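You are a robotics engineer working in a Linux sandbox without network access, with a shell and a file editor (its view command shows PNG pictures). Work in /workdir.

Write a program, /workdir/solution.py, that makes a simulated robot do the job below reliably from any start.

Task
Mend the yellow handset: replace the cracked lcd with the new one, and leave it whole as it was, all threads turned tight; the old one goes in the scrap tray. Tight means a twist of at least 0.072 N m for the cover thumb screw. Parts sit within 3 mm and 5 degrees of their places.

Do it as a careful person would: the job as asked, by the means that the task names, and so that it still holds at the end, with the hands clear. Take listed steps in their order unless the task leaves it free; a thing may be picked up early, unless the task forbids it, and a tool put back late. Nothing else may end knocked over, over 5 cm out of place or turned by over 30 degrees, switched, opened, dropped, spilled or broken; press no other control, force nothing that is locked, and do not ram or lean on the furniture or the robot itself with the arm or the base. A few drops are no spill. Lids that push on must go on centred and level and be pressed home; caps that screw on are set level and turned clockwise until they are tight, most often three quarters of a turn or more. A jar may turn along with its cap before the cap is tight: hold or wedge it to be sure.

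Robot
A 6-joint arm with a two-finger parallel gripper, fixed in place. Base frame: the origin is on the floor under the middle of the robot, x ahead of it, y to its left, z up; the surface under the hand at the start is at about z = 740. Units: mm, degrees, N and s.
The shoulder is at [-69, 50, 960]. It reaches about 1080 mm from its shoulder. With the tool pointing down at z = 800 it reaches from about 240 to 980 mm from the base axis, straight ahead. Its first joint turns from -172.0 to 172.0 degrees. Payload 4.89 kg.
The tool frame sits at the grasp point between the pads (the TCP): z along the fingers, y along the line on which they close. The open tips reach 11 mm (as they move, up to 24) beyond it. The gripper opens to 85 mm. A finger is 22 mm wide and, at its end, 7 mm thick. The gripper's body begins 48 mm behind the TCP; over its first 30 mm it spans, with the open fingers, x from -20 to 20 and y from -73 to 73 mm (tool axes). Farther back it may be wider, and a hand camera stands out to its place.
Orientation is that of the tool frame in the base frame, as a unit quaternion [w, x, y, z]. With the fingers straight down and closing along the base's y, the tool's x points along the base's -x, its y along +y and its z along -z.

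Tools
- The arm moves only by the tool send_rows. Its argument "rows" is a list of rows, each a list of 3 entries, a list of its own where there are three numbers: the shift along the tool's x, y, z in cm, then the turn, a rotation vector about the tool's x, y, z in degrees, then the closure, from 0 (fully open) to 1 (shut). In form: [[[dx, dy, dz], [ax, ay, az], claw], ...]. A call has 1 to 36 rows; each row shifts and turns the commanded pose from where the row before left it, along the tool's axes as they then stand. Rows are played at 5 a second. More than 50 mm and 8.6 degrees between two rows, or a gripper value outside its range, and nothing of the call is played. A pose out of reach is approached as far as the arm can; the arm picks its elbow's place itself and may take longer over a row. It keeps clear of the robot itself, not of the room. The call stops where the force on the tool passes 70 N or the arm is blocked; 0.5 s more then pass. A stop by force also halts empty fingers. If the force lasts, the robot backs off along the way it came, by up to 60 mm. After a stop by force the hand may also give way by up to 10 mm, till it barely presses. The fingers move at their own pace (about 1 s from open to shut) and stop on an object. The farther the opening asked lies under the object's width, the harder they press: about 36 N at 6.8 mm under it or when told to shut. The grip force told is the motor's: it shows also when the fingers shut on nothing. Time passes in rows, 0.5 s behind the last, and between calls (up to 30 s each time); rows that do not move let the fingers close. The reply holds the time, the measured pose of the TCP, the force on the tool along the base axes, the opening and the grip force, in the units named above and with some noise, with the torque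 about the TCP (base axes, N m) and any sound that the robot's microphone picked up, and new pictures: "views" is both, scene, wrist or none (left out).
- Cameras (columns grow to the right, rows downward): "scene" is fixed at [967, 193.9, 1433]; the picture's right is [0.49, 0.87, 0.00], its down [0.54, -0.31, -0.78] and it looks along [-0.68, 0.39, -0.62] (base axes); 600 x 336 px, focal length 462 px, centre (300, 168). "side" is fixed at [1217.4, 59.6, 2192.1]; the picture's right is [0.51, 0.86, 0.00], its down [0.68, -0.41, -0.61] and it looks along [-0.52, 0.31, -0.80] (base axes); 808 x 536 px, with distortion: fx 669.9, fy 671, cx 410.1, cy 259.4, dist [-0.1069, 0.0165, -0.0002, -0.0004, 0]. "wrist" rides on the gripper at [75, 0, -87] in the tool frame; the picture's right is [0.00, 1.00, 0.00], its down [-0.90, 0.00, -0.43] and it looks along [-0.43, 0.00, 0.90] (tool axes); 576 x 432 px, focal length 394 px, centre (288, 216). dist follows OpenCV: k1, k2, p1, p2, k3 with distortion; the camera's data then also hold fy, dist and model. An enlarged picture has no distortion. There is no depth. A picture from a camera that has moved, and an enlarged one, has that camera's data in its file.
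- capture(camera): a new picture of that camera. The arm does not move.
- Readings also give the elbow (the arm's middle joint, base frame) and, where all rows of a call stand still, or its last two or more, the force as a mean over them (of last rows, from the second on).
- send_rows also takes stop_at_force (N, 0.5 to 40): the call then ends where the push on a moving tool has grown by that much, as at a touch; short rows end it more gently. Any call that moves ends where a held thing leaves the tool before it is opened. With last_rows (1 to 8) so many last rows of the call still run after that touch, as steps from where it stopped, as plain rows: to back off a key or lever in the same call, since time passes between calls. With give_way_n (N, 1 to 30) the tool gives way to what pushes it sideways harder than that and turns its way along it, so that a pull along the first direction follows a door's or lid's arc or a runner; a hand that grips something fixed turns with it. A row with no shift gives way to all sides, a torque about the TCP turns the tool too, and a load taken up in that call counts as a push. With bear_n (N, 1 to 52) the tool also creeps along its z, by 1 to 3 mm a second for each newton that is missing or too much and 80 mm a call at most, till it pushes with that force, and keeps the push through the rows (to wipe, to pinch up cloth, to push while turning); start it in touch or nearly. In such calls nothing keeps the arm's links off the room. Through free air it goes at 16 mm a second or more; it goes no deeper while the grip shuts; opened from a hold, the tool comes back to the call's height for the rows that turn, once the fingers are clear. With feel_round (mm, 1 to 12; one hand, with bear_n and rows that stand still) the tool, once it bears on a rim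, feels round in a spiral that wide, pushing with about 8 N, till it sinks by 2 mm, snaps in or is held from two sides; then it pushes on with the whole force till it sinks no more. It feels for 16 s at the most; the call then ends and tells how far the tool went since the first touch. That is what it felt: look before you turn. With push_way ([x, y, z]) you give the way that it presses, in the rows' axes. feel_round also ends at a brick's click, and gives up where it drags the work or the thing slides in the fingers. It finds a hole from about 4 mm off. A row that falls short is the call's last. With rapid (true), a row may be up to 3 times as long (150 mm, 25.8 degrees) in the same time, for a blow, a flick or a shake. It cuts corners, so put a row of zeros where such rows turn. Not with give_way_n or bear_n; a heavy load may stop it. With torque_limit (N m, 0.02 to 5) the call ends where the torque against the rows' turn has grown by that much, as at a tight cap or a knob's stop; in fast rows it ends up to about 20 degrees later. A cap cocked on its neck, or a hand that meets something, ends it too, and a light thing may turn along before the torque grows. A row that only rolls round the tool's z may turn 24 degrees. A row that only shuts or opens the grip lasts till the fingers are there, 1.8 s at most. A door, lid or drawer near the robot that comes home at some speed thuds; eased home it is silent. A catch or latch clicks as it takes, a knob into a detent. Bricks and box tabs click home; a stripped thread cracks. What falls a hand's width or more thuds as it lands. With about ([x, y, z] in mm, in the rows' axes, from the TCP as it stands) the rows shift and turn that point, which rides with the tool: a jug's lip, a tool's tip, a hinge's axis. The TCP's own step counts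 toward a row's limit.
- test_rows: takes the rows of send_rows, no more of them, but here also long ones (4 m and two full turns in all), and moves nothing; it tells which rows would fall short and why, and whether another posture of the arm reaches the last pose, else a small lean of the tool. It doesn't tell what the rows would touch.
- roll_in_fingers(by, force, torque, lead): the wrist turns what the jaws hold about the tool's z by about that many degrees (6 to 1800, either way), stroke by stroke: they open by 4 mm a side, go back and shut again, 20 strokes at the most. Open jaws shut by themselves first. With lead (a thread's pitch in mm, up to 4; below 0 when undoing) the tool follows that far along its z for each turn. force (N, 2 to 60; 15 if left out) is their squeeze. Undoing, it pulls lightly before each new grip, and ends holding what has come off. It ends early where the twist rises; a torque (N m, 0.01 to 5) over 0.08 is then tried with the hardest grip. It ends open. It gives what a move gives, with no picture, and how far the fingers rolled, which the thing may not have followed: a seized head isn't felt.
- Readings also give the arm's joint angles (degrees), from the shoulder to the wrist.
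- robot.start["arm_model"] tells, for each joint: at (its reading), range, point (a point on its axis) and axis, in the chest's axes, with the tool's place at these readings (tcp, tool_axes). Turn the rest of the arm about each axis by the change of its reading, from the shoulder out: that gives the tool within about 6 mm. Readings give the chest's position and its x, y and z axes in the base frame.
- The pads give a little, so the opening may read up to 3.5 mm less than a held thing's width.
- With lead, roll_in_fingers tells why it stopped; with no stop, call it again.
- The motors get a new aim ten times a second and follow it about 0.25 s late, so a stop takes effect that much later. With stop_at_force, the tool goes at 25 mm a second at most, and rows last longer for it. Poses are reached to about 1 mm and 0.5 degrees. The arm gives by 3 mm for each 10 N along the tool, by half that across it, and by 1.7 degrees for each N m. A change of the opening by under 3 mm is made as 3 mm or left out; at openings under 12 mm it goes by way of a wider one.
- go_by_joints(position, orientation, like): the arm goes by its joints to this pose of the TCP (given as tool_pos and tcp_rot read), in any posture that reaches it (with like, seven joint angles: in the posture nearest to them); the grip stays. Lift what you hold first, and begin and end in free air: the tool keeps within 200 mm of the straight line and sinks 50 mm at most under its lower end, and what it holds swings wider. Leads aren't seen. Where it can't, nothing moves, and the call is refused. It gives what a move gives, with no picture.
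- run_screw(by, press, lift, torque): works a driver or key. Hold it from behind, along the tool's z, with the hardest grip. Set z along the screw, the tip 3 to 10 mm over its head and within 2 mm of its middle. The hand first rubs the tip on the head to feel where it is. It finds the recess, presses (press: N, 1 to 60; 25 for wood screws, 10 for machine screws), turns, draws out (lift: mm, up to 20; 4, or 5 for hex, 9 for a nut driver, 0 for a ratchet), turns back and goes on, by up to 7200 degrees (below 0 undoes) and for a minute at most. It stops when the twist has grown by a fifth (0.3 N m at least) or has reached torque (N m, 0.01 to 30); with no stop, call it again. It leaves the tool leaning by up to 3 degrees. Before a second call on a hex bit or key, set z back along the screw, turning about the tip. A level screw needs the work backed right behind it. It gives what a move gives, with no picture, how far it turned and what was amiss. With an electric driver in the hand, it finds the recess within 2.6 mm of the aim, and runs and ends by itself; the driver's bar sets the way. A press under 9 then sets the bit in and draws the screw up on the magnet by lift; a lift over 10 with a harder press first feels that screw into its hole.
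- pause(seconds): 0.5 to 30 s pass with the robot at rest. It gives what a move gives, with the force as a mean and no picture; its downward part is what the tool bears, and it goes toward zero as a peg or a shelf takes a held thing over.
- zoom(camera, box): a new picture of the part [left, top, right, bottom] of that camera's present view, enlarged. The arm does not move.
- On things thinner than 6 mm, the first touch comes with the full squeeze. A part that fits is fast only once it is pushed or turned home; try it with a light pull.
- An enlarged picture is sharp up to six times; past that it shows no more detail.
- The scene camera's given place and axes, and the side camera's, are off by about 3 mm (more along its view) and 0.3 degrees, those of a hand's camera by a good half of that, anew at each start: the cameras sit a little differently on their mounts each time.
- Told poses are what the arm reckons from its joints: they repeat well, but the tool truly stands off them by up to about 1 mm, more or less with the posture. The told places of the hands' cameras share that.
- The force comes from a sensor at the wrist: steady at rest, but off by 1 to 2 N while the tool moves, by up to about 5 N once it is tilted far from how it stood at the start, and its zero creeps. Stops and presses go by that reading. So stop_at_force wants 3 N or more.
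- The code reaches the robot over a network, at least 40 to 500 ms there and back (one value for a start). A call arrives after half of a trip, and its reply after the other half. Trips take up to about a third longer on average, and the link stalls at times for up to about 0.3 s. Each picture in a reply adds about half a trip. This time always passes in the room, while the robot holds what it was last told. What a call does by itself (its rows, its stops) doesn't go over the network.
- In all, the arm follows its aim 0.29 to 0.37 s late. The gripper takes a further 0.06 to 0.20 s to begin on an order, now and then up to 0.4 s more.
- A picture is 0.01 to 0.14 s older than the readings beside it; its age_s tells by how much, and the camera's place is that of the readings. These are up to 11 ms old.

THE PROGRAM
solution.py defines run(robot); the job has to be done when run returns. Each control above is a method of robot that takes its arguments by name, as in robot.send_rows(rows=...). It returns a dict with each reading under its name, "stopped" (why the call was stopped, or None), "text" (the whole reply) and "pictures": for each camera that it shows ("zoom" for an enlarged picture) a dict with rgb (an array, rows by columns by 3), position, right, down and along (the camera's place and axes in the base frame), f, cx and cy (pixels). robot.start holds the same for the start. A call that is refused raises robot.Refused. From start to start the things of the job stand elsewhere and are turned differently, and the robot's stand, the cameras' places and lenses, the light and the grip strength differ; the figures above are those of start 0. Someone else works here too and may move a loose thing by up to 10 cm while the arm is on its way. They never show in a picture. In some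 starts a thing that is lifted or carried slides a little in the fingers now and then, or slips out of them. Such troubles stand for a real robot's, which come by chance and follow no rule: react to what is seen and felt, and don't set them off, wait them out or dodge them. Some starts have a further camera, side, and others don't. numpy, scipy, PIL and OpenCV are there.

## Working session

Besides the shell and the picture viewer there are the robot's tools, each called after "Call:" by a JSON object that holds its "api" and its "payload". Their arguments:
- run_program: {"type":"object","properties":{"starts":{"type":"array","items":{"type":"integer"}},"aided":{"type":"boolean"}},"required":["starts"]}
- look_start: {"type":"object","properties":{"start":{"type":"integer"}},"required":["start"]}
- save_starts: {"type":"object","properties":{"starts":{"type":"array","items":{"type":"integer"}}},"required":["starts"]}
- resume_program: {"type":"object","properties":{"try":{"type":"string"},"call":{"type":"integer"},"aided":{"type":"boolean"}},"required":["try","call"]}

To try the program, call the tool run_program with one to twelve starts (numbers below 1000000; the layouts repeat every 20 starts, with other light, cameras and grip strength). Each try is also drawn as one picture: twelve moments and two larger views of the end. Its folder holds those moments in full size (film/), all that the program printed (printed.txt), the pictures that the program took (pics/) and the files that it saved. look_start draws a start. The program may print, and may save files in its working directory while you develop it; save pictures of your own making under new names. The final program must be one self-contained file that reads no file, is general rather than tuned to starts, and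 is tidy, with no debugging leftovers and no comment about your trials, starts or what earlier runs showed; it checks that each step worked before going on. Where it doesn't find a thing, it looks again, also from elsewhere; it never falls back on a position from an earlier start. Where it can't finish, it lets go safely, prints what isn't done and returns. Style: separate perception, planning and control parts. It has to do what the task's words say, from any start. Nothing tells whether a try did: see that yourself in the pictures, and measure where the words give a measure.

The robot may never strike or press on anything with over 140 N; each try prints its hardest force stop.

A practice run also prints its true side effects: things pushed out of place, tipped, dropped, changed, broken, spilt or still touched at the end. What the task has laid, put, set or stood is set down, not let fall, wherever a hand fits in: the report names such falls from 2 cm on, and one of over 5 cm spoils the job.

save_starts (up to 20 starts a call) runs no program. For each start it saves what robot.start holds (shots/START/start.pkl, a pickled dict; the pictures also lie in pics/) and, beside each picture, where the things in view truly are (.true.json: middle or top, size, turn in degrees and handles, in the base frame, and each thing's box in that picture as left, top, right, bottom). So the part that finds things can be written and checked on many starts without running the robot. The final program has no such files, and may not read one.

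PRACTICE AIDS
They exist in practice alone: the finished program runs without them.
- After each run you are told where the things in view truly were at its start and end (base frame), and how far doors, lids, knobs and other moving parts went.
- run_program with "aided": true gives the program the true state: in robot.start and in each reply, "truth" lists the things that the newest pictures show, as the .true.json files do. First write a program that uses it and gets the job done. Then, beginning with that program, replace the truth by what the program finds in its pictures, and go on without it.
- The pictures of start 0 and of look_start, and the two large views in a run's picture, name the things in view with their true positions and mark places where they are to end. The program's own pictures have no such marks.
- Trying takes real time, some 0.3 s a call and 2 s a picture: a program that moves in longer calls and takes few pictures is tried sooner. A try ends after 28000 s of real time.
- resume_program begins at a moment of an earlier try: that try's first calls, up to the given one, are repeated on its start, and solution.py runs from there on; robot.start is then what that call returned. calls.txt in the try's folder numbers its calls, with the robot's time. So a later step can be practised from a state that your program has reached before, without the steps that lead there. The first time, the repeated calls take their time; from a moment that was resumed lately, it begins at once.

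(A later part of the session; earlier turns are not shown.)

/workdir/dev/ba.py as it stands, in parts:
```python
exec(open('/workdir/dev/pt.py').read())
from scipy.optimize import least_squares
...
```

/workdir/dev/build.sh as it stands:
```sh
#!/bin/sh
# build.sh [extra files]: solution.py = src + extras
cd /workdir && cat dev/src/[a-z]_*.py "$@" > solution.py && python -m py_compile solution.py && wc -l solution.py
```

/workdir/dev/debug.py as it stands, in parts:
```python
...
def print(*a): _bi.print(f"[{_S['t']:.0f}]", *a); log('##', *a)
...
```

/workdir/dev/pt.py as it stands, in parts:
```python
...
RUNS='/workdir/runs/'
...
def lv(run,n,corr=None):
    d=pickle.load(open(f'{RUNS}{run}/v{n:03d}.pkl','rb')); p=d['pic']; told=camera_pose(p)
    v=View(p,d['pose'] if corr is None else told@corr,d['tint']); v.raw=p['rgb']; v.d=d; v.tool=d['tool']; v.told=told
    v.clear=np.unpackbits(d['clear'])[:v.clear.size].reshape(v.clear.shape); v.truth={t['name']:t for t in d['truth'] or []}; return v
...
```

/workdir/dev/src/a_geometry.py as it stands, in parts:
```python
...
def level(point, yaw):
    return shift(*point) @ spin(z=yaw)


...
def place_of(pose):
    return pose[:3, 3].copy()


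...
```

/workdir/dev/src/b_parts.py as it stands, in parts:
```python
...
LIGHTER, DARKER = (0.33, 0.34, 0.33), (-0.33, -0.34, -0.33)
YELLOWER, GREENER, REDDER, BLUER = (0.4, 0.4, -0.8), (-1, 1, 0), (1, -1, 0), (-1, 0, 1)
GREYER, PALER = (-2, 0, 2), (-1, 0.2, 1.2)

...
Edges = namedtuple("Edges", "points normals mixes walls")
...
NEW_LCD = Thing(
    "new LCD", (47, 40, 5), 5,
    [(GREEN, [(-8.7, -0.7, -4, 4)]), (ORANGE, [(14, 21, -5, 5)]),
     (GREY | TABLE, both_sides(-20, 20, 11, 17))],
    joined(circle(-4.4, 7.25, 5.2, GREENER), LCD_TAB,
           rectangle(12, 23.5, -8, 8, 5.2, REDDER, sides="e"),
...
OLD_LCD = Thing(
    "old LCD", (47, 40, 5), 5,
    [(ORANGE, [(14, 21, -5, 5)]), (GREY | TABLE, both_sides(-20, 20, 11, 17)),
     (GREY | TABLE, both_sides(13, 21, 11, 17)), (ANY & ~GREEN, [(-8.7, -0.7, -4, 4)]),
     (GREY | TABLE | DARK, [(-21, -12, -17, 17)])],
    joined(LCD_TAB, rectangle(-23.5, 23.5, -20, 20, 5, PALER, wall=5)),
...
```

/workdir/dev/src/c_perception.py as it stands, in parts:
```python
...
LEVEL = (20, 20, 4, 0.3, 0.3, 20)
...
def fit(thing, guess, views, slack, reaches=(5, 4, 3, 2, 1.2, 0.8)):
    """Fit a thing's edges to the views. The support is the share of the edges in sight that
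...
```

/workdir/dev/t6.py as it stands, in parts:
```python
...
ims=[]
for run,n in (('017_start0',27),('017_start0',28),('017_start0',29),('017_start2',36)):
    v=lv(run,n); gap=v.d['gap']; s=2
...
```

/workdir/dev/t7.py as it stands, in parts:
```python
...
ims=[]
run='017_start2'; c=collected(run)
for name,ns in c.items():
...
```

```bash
        self.grip_screw(screw, place_of(self.bench.seat(screw)), ROLL_LIMIT)
        for stroke in range(12):
            arm.roll(-ROLL_LIMIT - arm.joints[6], lead=SCREW_PITCH * (stroke < 6))
            if stroke >= 6:
                height = arm.aim[2, 3]
                if not arm.feel((0, 0, 3.5), force=4.5):
                    break
                arm.go(at_height(arm.aim, height))
            self.regrip_screw(screw, ROLL_LIMIT)
        else:
            raise Failure("a thumb screw does not come off its thread")
        self.load = screw
        self.lift_clear()
        self.holes.setdefault(screw, next(x for x in STAND_HOLES if x not in self.holes.values()))
        self.insert(self.upright(self.hole(screw), -140))
        self.let_go()

    def put_in_screw(self, screw):
        arm, seat = self.arm, self.bench.seat(screw)
        self.locate(STAND)
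        self.grip_screw(screw, self.hole(screw), -50)
        self.regrip_screw(screw, -140)
        self.load = screw
        self.lift_clear()
        self.insert(self.upright(apply(seat, (0, 0, SCREW_TRAVEL)), -ROLL_LIMIT))
        self.load, self.bench.poses[screw] = None, seat
        for _ in range(12):
            wanted = ROLL_LIMIT - arm.joints[6]
            travel_left = (arm.aim @ self.held)[2, 3] - seat[2, 3]
            if arm.roll(wanted, lead=SCREW_PITCH * (travel_left > 0), torque_limit=0.07) < wanted - 5:
                break
            self.regrip_screw(screw, -ROLL_LIMIT)
        else:
            raise Setback("the screw turns without getting tight")
        self.tighten(screw)
        self.let_go()

    def tighten(self, screw):
        arm, grip = self.arm, usual_grip(screw, 0)
        arm.jaws(grip.opening)
        arm.roll(-100 - arm.joints[6])
        idle = arm.resting_twist()
        if not arm.grasp(grip.width, squeeze=8):
            raise Setback("the fingers did not get hold of the screw")
        firm = 0
        for _ in range(25):
            arm.roll(8)
            firm = firm + 1 if arm.torque[2] - idle >= TIGHT else 0
            if firm == 2:
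                return
        raise Setback("the screw does not get tight")

    # ---- when a step goes wrong

    def make_safe(self):
        """Get the fingers empty, by setting down what they hold, and clear of the work."""
        if self.load and self.arm.holding:
            self.lift_clear()
            self.lay_on_table()
            return
        if self.load:
            self.bench.poses[self.load] = laid_flat(self.arm.tool @ self.held, self.bench.table)
            self.load = None
        self.let_go()

    def persist(self, name, step):
        for attempt in range(6):
            try:
                if attempt:
                    self.make_safe()
                return step()
            except Setback as trouble:
                print(f"While {name}: {trouble}.")
        raise Failure("it went wrong again and again")

    def withdraw(self):
        """Leave the work with empty fingers, whatever state it is in."""
        with suppress(Failure, Setback):
            self.make_safe()
        with suppress(Setback):
            if self.load:
                self.arm.lower_to(self.bench.table, force=4, creep=60)
                self.let_go()
        with suppress(Setback):
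            self.arm.rise(80)


def run(robot):
    repair = Repair(robot)
    for name, step in repair.steps():
        try:
            repair.persist(name, step)
        except (Failure, robot.Refused) as trouble:
            print(f"Not done, from {name} on: {trouble}.")
            break
    else:
        print("The handset is mended.")
    repair.withdraw()
E
sed -i 's/^from collections import namedtuple/from collections import namedtuple\nfrom contextlib import suppress/' dev/src/a_geometry.py
cat > dev/debug.py <<'E'


# ---------------------------------------------------------------- development hooks
import pickle as _pk, builtins as _bi, traceback as _tb
np.set_printoptions(precision=2, suppress=True, linewidth=200)
_LOG = open('log.txt', 'w'); _S = {'n': 0, 't': 0, 'truth': {}, 'calls': 0, 'step': 0}
_ALL = (COVER, CHASSIS, BOARD, NEW_LCD, OLD_LCD, STAND, TRAY, SHORT_REST, LONG_REST, *SCREWS)
def log(*a): _bi.print(f"[{_S['t']:6.1f} c{_S['calls']}]", *a, file=_LOG, flush=True)
def print(*a): _bi.print(f"[{_S['t']:.0f}]", *a); log('##', *a)
def _show(T):
    r = turn_of(spin(z=-yaw_of(T)) @ (T if T[2, 2] > 0 else T @ DOWN)); return f"{place_of(T)} y{yaw_of(T):.2f} t{r[0]:.1f},{r[1]:.1f}"
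class _Robot:
    def __init__(s, r): s.r = r; s.start = r.start; s.Refused = r.Refused
    def __getattr__(s, k):
        f = getattr(s.r, k)
        def g(**kw):
            if k == 'send_rows' and _S.get('light'): kw = dict(kw)
            rep = f(**kw); _S['calls'] += 1; _S['t'] = rep.get('t', _S['t']); _S['rep'] = rep
            if 'tool_pos' in rep:
                ex = [l for l in rep['text'].split('\n') if not l.startswith(('t:', 'tool_pos', 'tcp_rot', 'wrist_force', 'torque:', 'finger_', 'elbow', 'chest', 'joint', 'mean force'))]
                _S['line'] = f"    {k}{len(kw.get('rows', []))} { {a: b for a, b in kw.items() if a not in ('rows', 'push_way') and b} or ''} j6={rep['joint angles'][6]} F={rep['wrist_force']} Tz={rep['torque'][2]} gap={rep['finger_gap']} ff={rep['finger_force']} " + ' '.join(ex)
                if k != 'send_rows': log(_S.pop('line'))
            return rep
        return g
_follow = Arm.follow
def _f(self, poses, **o):
    r = None
    for i in range(0, len(poses), 36):
        try: r = _follow(self, poses[i:i + 36], **o)
        finally:
            last = poses[i:i + 36][-1]
            log(f"p={place_of(self.tool).round(1)} e={(place_of(self.tool) - place_of(last)).round(1)} {wrap(yaw_of(self.tool) - yaw_of(last)):.1f}", _S.pop('line', ''))
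        if r: break
    return r
Arm.follow = _f
_view = Cameras.view
def _v(self, camera='wrist'):
    v = _view(self, camera); _S['n'] += 1; rep = _S['rep']; pic = rep['pictures'][camera]; n = f"v{_S['n']:03d}"
    job = _S['job']; b = job.bench
    _pk.dump(dict(pic=pic, truth=rep.get('truth'), pose=v.pose, tint=v.tint, clear=np.packbits(v.clear), gap=self.arm.gap, tool=v.tool, mount=self.mount, corr=self.correction,
                  handset=b and b.handset, poses=b and {t.name: p for t, p in b.poses.items()}, load=job.load and (job.load.name, job.held)), open(n + '.pkl', 'wb'))
    for t in rep.get('truth') or []: _S['truth'][t['name']] = t
    v.name = n; log('  view', n, camera); return v
Cameras.view = _v
_NAMES = {'back cover': 'handset back cover', 'chassis': 'handset chassis', 'new LCD': 'new lcd', 'screw stand': 'screw stand', 'scrap tray': 'scrap tray', 'main board': 'main board', 'old LCD': 'cracked lcd'}
def _truth(thing):
    for k, t in _S['truth'].items():
        if _NAMES.get(thing.name, '?') in k: return f"truth {t.get('centre')} y{t.get('yaw')} t{t.get('tilt')}"
    return ''
_fit = fit
def fit(thing, guess, views, slack, *a, **k):
    f = _fit(thing, guess, views, slack, *a, **k)
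    log(f"      fit {thing.name} {[getattr(v,'name','') for v in views]} {_show(f.pose)} sup {f.support:.2f} seen {f.seen:.2f}"); return f
def _wrap(cls, name):
    f = getattr(cls, name)
    def g(self, *a, **k):
        d = lambda x: x.name if isinstance(x, Thing) else _show(x) if isinstance(x, np.ndarray) and x.shape == (4, 4) else f"Grip({_show(x.tool)} w{x.width} o{x.opening})" if isinstance(x, Grip) else str([t.name for t in x]) if isinstance(x, list) and x and isinstance(x[0], Thing) else str(x)[:60]
        log('>', name, *map(d, a)); r = f(self, *a, **k)
        if name == 'check_load': log('< held', _show(self.held @ DOWN))
        if name == 'measure_handset': log('< handset', _show(self.bench.handset), 'fingers', place_of(self.arm.fingers), 'corr', place_of(self.cameras.correction))
        if r is not None: log('<', name, d(r), _truth(a[0]) if a and isinstance(a[0], Thing) else '')
        return r
    setattr(cls, name, g)
for _n in ('survey locate confirm pick check_load set_down let_go measure_handset lay_aside scrap_old_lcd put_in take_out_screw put_in_screw insert tighten make_safe '
           'feel_height lift_clear withdraw find_screw recover_screw stow_screw restore_loose_parts check_screw turn_over nudge_free').split():
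    if hasattr(Repair, _n): _wrap(Repair, _n)
for _n in 'plan_grip plan_spot plan_scrap_place'.split(): _wrap(Bench, _n)
for _n in 'feel_in'.split(): _wrap(Arm, _n)
def _plain(x):
    if isinstance(x, Thing): return ('THING', _ALL.index(x))
    if type(x) is dict: return {_plain(k): _plain(v) for k, v in x.items()}
    if type(x) in (list, set): return type(x)(_plain(v) for v in x)
    return x
def _back(x):
    if type(x) is tuple and x and isinstance(x[0], str) and x[0] == 'THING': return _ALL[x[1]]
    if type(x) is dict: return {_back(k): _back(v) for k, v in x.items()}
    if type(x) in (list, set): return type(x)(_back(v) for v in x)
    return x
def _own(o): return _plain({k: v for k, v in vars(o).items() if not isinstance(v, (_Robot, Arm, Kinematics, Cameras, Bench, View))})
def _save(job):
    _pk.dump(dict(S={k: _S[k] for k in ('calls', 'step', 't', 'n')}, job=_own(job), arm=_own(job.arm), kin=_own(job.kinematics), cam=_own(job.cameras), bench=job.bench and {k: v for k, v in _own(job.bench).items() if k != 'cells'}), open(f"state_c{_S['calls']}.pkl", 'wb'))
    log(f"=== STATE c{_S['calls']} step {_S['step']}")
_RESUME = None
_init = Repair.__init__
def _i(self, robot):
    _S['job'] = self; _init(self, robot)
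    if _RESUME:
        st = _pk.loads(_RESUME); _S.update(st['S']); _S['skip'] = _S['step']
        vars(self).update(_back(st['job'])); vars(self.arm).update(_back(st['arm'])); vars(self.kinematics).update(st['kin']); vars(self.cameras).update(st['cam'])
        self.bench = Bench(self.kinematics, st['bench']['handset']); vars(self.bench).update(_back(st['bench'])); _S['resafe'] = st.get('safe')
Repair.__init__ = _i
_steps = Repair.steps
def _st(self):
    for i, (name, step) in enumerate(_steps(self)):
        if i < _S.get('skip', 0): continue
        _S['step'] = i
        if _S.pop('resafe', None): self.make_safe()
        _save(self); yield name, step
Repair.steps = _st
_safe = Repair.make_safe
def _ms(self):
    _save(self); st = _pk.load(open(f"state_c{_S['calls']}.pkl", 'rb')); st['safe'] = True; _pk.dump(st, open(f"state_c{_S['calls']}.pkl", 'wb')); return _safe(self)
Repair.make_safe = _ms
_run = run
def run(robot):
    try: _run(_Robot(robot))
    except Exception: log(_tb.format_exc()); raise
E
cat > dev/resume.sh <<'E'
#!/bin/sh
# resume.sh RUN CALL [extra files]: build a debug solution that goes on from a saved state
cd /workdir; r=$1; c=$2; shift 2
python -c "
import base64,zlib
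print('import base64 as _b, zlib as _z\n_RESUME = _z.decompress(_b.b64decode(%r))'%base64.b64encode(zlib.compress(open('runs/$r/state_c$c.pkl','rb').read())))" > /tmp/resume_state.py
sh dev/build.sh dev/debug.py /tmp/resume_state.py "$@"
E
sed -i 's/LYING_FLAT/SAME_PLANE/g' dev/src/*.py; sh dev/build.sh dev/debug.py; python -m pyflakes solution.py 2>/dev/null | head; grep -n "COVER_TOP\|SCREW_HEAD" dev/src/*
```

```text
1637 solution.py
```

```bash
cd /workdir; cat > /tmp/a.py <<'E'
exec(open('/workdir/dev/pt.py').read())
import dataclasses
def variant(th,mix):
    E=th.edges; m=E.mixes.copy(); m[np.all(np.isclose(m,PALER),1)]=mix
    return dataclasses.replace(th,edges=Edges(E.points,E.normals,m,E.walls))
for run in ('017_start0','017_start2','017_start9'):
    for f in sorted(glob.glob(RUNS+run+'/v*.pkl')):
        v=lv(run,int(f[-7:-4]))
        if v.d['handset'] is None or v.tool[2,3]>900: continue
        for th,nm in ((OLD_LCD,'cracked lcd'),(NEW_LCD,'new lcd')):
            t=v.truth.get(nm)
            if not t or t['tilt']>1: continue
            g=level(np.array(t['centre'])-(0,0,2.3),t['yaw'])
            rs=[fit(variant(th,m),g,[v],LEVEL) for m in (LIGHTER,PALER,GREYER,(-0.5,0.25,0.8))]
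            if rs[0].seen>0.5 and max(r.support for r in rs)>0.5: print(run,f[-8:-4],th.name,'held' if v.d['load'] else '    ',[f"{r.support:.2f}" for r in rs],place_of(rs[0].pose),place_of(rs[1].pose)-place_of(rs[0].pose))
E
python /tmp/a.py
```

```text
017_start0 v011 new LCD      ['1.00', '0.99', '0.93', '1.00'] [497.48 437.23 753.03] [ 0.07 -0.07 -0.2 ]
017_start0 v012 new LCD      ['1.00', '0.93', '0.77', '0.96'] [497.56 437.65 753.4 ] [ 0.17  0.   -0.35]
017_start0 v013 new LCD      ['1.00', '0.97', '0.97', '0.98'] [497.55 437.51 753.41] [ 0.02 -0.02 -0.05]
017_start0 v014 new LCD      ['1.00', '0.96', '0.93', '1.00'] [497.23 437.21 753.18] [ 0.09 -0.04 -0.16]
017_start0 v016 new LCD held ['0.88', '1.00', '1.00', '0.99'] [496.23 361.61 762.35] [ 0.07  0.   -0.14]
017_start0 v026 new LCD      ['0.74', '0.74', '0.74', '0.74'] [497.44 362.63 742.24] [-0.01  0.07  0.05]
017_start0 v034 new LCD      ['0.70', '0.70', '0.70', '0.69'] [497.27 363.3  742.31] [-0.09  0.23  0.18]
017_start0 v040 new LCD      ['1.00', '1.00', '1.00', '1.00'] [497.22 362.34 741.19] [-0.3  0.   0.3]
017_start0 v041 new LCD      ['1.00', '1.00', '1.00', '1.00'] [497.86 362.99 740.73] [-0.17 -0.02  0.2 ]
017_start0 v042 new LCD      ['1.00', '1.00', '1.00', '1.00'] [497.19 362.43 740.97] [-0.34  0.08  0.36]
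017_start0 v056 old LCD      ['0.98', '0.99', '0.99', '0.99'] [413.58 554.36 764.74] [-0.03 -0.   -0.07]
017_start0 v057 old LCD      ['1.00', '0.90', '0.90', '0.92'] [412.38 553.58 764.45] [-0.02  0.08 -0.15]
017_start0 v058 old LCD      ['1.00', '0.90', '0.90', '0.98'] [411.73 554.25 763.79] [ 0.06  0.01 -0.21]
017_start0 v059 old LCD      ['1.00', '0.89', '0.87', '0.92'] [412.26 555.09 764.26] [-0.01 -0.06 -0.12]
017_start0 v061 old LCD      ['1.00', '0.91', '0.90', '0.99'] [412.05 554.33 763.85] [ 0.05  0.01 -0.22]
017_start0 v062 old LCD      ['1.00', '0.86', '0.86', '0.88'] [411.26 554.06 764.71] [ 0.09  0.07 -0.21]
017_start0 v063 old LCD      ['1.00', '0.88', '0.86', '1.00'] [411.94 554.12 763.32] [ 0.12 -0.07 -0.29]
017_start0 v064 old LCD      ['1.00', '0.90', '0.90', '0.98'] [411.96 554.21 763.79] [ 0.06  0.01 -0.18]
017_start2 v020 new LCD      ['0.93', '0.93', '0.93', '0.93'] [633.86 467.79 739.25] [-0.1  -0.03  0.24]
017_start2 v021 new LCD      ['0.92', '0.92', '0.92', '0.92'] [633.96 468.2  739.87] [-0.06 -0.04  0.14]
017_start2 v022 new LCD      ['1.00', '0.92', '0.92', '0.92'] [633.58 467.63 739.37] [-0.09  0.01  0.17]
017_start2 v023 new LCD      ['0.93', '0.93', '0.93', '0.93'] [633.65 467.41 740.47] [-0.05 -0.01  0.09]
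017_start2 v024 new LCD held ['0.76', '0.89', '0.91', '0.85'] [633.57 467.84 763.84] [-0.1  -0.05  0.14]
017_start2 v025 new LCD held ['0.79', '0.90', '0.91', '0.86'] [649.5  467.32 763.66] [-0.01 -0.01  0.01]
017_start2 v058 old LCD      ['1.00', '1.00', '1.00', '1.00'] [462.26 556.3  761.84] [-0.04  0.   -0.06]
017_start2 v059 old LCD      ['1.00', '0.90', '0.90', '0.92'] [461.69 555.38 761.92] [-0.01  0.06 -0.11]
017_start2 v060 old LCD      ['1.00', '0.92', '0.90', '1.00'] [461.43 555.72 760.72] [ 0.02 -0.   -0.1 ]
017_start2 v061 old LCD      ['1.00', '0.90', '0.89', '0.91'] [461.34 556.63 761.77] [-0.02 -0.05 -0.09]
017_start2 v063 old LCD      ['1.00', '0.92', '0.90', '1.00'] [461.43 556.09 760.67] [ 0.02 -0.   -0.12]
017_start2 v064 old LCD      ['1.00', '0.92', '0.90', '1.00'] [461.5  555.89 760.82] [ 0.01 -0.   -0.09]
017_start9 v009 new LCD      ['1.00', '0.93', '0.93', '0.93'] [604.16 192.67 740.4 ] [0.06 0.06 0.13]
017_start9 v010 new LCD      ['1.00', '0.93', '0.92', '0.94'] [604.47 192.17 740.65] [0.04 0.05 0.08]
017_start9 v011 new LCD      ['0.92', '0.92', '0.92', '0.92'] [604.75 192.68 741.11] [-0.01  0.01  0.01]
017_start9 v012 new LCD      ['0.93', '0.93', '0.93', '0.93'] [604.22 192.65 740.59] [0.05 0.06 0.12]
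017_start9 v013 new LCD held ['0.84', '0.88', '0.90', '0.88'] [603.53 193.94 764.57] [0.01 0.01 0.01]
017_start9 v014 new LCD held ['0.79', '0.85', '0.91', '0.85'] [674.62 180.6  764.21] [-0.01 -0.05 -0.06]
017_start9 v051 old LCD      ['1.00', '0.90', '0.90', '0.92'] [604.77 438.25 764.22] [0.03 0.02 0.06]
017_start9 v052 old LCD      ['1.00', '1.00', '1.00', '1.00'] [603.85 437.9  764.46] [-0.02 -0.04  0.1 ]
017_start9 v053 old LCD      ['1.00', '0.90', '0.90', '0.95'] [603.78 438.89 764.12] [ 0.    0.01 -0.01]
017_start9 v054 old LCD      ['1.00', '0.97', '0.90', '0.99'] [604.69 439.16 764.11] [-0.01 -0.02 -0.08]
017_start9 v056 old LCD      ['1.00', '0.96', '0.90', '0.99'] [604.58 438.91 763.35] [ 0.   -0.02 -0.09]
017_start9 v057 old LCD      ['1.00', '0.92', '0.90', '0.97'] [604.4  438.94 763.91] [ 0.01  0.01 -0.04]
017_start9 v060 new LCD      ['1.00', '1.00', '1.00', '1.00'] [674.3  179.2  741.03] [ 0.02 -0.01  0.05]
017_start9 v061 new LCD      ['1.00', '1.00', '1.00', '1.00'] [674.05 179.42 740.7 ] [-0.03 -0.04  0.14]
017_start9 v062 new LCD      ['0.92', '0.92', '0.92', '0.92'] [674.17 179.94 741.3 ] [-0.04  0.04  0.13]
017_start9 v063 new LCD      ['1.00', '0.93', '0.92', '0.93'] [674.57 179.64 741.38] [-0.01  0.01  0.  ]
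017_start9 v064 new LCD      ['0.96', '0.93', '0.93', '0.93'] [674.58 179.48 740.46] [0.01 0.09 0.19]
017_start9 v065 new LCD      ['0.93', '0.93', '0.93', '0.93'] [674.39 179.7  740.9 ] [0.   0.09 0.15]
017_start9 v066 new LCD held ['0.78', '0.85', '0.91', '0.83'] [672.81 180.37 763.65] [0.   0.02 0.01]
017_start9 v067 new LCD held ['0.83', '0.85', '0.91', '0.85'] [602.56 438.75 789.91] [-0.    0.04  0.05]
017_start9 v068 old LCD      ['0.97', '0.88', '0.86', '0.89'] [493.94 453.08 744.07] [0.05 0.08 0.1 ]
017_start9 v069 old LCD      ['0.97', '0.86', '0.86', '0.89'] [493.75 453.   743.95] [0.04 0.06 0.06]
017_start9 v071 old LCD      ['0.94', '0.86', '0.86', '0.89'] [493.55 453.11 743.83] [-0.08 -0.03 -0.12]
017_start9 v073 old LCD      ['0.94', '0.88', '0.86', '0.88'] [494.27 453.25 744.53] [-0.08 -0.05 -0.12]
017_start9 v073 new LCD      ['1.00', '0.97', '0.93', '0.99'] [605.05 439.64 763.8 ] [-0.   -0.   -0.04]
017_start9 v074 old LCD      ['0.97', '0.89', '0.88', '0.92'] [493.98 452.8  743.85] [0.15 0.21 0.47]
017_start9 v074 new LCD      ['1.00', '0.92', '0.92', '0.96'] [604.85 439.76 764.5 ] [ 0.03 -0.04 -0.09]
017_start9 v075 new LCD      ['1.00', '0.98', '0.92', '1.00'] [604.78 439.8  763.72] [-0.01 -0.01 -0.03]
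017_start9 v076 new LCD      ['1.00', '0.95', '0.93', '0.98'] [604.65 439.88 764.21] [ 0.01  0.   -0.03]
017_start9 v077 new LCD held ['0.79', '0.84', '0.84', '0.84'] [603.16 439.5  789.83] [0.   0.05 0.06]
017_start9 v078 new LCD held ['0.80', '0.80', '0.86', '0.80'] [602.14 439.16 790.25] [-0.    0.04  0.07]
017_start9 v079 old LCD      ['0.95', '0.89', '0.86', '0.89'] [493.76 452.98 743.61] [0.08 0.08 0.11]
017_start9 v080 old LCD      ['0.94', '0.86', '0.86', '0.89'] [494.33 453.4  745.5 ] [0.07 0.05 0.09]
```

```bash
cd /workdir; sed -i 's/GREYER, PALER = (-2, 0, 2), (-1, 0.2, 1.2)/GREYER, PALER = (-2, 0, 2), (-0.4, 0.27, 0.7)/' dev/src/b_parts.py; sh dev/build.sh dev/debug.py
```

```text
1637 solution.py
```

Call:
{"api": "run_program", "payload": {"starts": [0,3], "aided": true}}

```text
start 0: the program ran to its end; ended at 819 s after 402 calls; force stops 0; side effects: none; picture: runs/021_start0/film.png
truly, at the start (base frame, mm): new lcd middle [498.0, 438.0, 754.0], turned 159.0 degrees; handset chassis middle [390.0, 555.0, 768.0], turned 0.0 degrees; handset back cover middle [390.0, 555.0, 778.0], turned 0.0 degrees; handset front cover middle [390.0, 555.0, 770.0], turned 0.0 degrees; cover thumb screw middle [334.0, 555.0, 784.0], turned 0.0 degrees; cover thumb screw middle [443.0, 555.0, 784.0], turned 0.0 degrees; scrap top [590.0, 670.0, 744.0], turned 0.0 degrees; parts rest middle [190.0, 645.0, 746.0], turned 0.0 degrees; screw stand middle [390.0, 670.0, 746.0], turned 0.0 degrees; leaflet middle [390.0, 914.0, 873.0], turned 0.0 degrees
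truly, at the end (base frame, mm): new lcd middle [412.0, 554.0, 764.0], turned 0.0 degrees; handset chassis middle [390.0, 555.0, 768.0], turned 0.0 degrees; handset back cover middle [390.0, 554.0, 778.0], turned 0.0 degrees; handset front cover middle [390.0, 555.0, 770.0], turned 0.0 degrees; cover thumb screw middle [334.0, 555.0, 784.0], turned 62.0 degrees; cover thumb screw middle [410.0, 666.0, 753.0], turned 137.0 degrees; cracked lcd middle [590.0, 671.0, 746.0], turned 0.0 degrees; scrap top [590.0, 670.0, 744.0], turned 0.0 degrees; screw stand middle [392.0, 665.0, 746.0], turned -2.0 degrees; parts rest middle [190.0, 645.0, 746.0], turned 0.0 degrees; leaflet middle [390.0, 914.0, 873.0], turned 0.0 degrees; scrap tray middle [590.0, 670.0, 752.0], turned 0.0 degrees; parts rest middle [508.0, 469.0, 746.0], turned 11.0 degrees
[724] While putting in a thumb screw: the screw does not get tight.
[742] While putting in a thumb screw: the fingers did not get hold of the thumb screw.
[760] While putting in a thumb screw: the fingers did not get hold of the thumb screw.
[779] While putting in a thumb screw: the fingers did not get hold of the thumb screw.
[797] While putting in a thumb screw: the fingers did not get hold of the thumb screw.
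[815] While putting in a thumb screw: the fingers did not get hold of the thumb screw.
[815] Not done, from putting in a thumb screw on: it went wrong again and again.

start 3: the program ran to its end; ended at 819 s after 387 calls; force stops 0; side effects: none; picture: runs/021_start3/film.png
truly, at the start (base frame, mm): new lcd middle [23.0, 630.0, 742.0], turned -123.0 degrees; handset chassis middle [103.0, 753.0, 768.0], turned -45.0 degrees; handset back cover middle [103.0, 753.0, 778.0], turned -45.0 degrees; handset front cover middle [103.0, 753.0, 770.0], turned -45.0 degrees; cover thumb screw middle [63.0, 793.0, 784.0], turned -45.0 degrees; cover thumb screw middle [140.0, 716.0, 784.0], turned -45.0 degrees; scrap top [325.0, 693.0, 744.0], turned -45.0 degrees
truly, at the end (base frame, mm): new lcd middle [118.0, 737.0, 764.0], turned -45.0 degrees; handset main board middle [-97.0, 660.0, 742.0], turned -45.0 degrees; handset chassis middle [135.0, 541.0, 747.0], turned -45.0 degrees; handset battery middle [134.0, 542.0, 755.0], turned -45.0 degrees; handset back cover middle [-37.0, 726.0, 745.0], turned -45.0 degrees; handset front cover middle [103.0, 753.0, 770.0], turned -45.0 degrees; loudspeaker middle [106.0, 570.0, 756.0], turned -45.0 degrees; handset camera middle [162.0, 514.0, 756.0], turned -45.0 degrees; cover thumb screw middle [200.0, 821.0, 753.0], turned 72.0 degrees; cover thumb screw middle [179.0, 848.0, 753.0], turned 79.0 degrees; cracked lcd middle [327.0, 694.0, 746.0], turned -45.0 degrees; scrap top [325.0, 693.0, 744.0], turned -45.0 degrees; screw stand middle [189.0, 834.0, 746.0], turned -55.0 degrees; parts rest middle [226.0, 608.0, 746.0], turned -45.0 degrees; scrap tray middle [325.0, 693.0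, 752.0], turned -45.0 degrees; parts rest middle [25.0, 958.0, 746.0], turned -45.0 degrees
[313] While taking off the back cover: it slipped out of the fingers.
[391] While taking off the chassis: it slipped out of the fingers.
[573] While fitting the new LCD: the new LCD is not down in its seat.
[618] While fitting the new LCD: the new LCD is not down in its seat.
[663] While fitting the new LCD: the new LCD is not down in its seat.
[712] While fitting the new LCD: the new LCD is not down in its seat.
[765] While fitting the new LCD: the new LCD is not down in its seat.
[813] While fitting the new LCD: the new LCD is not down in its seat.
[813] Not done, from fitting the new LCD on: it went wrong again and again.
```

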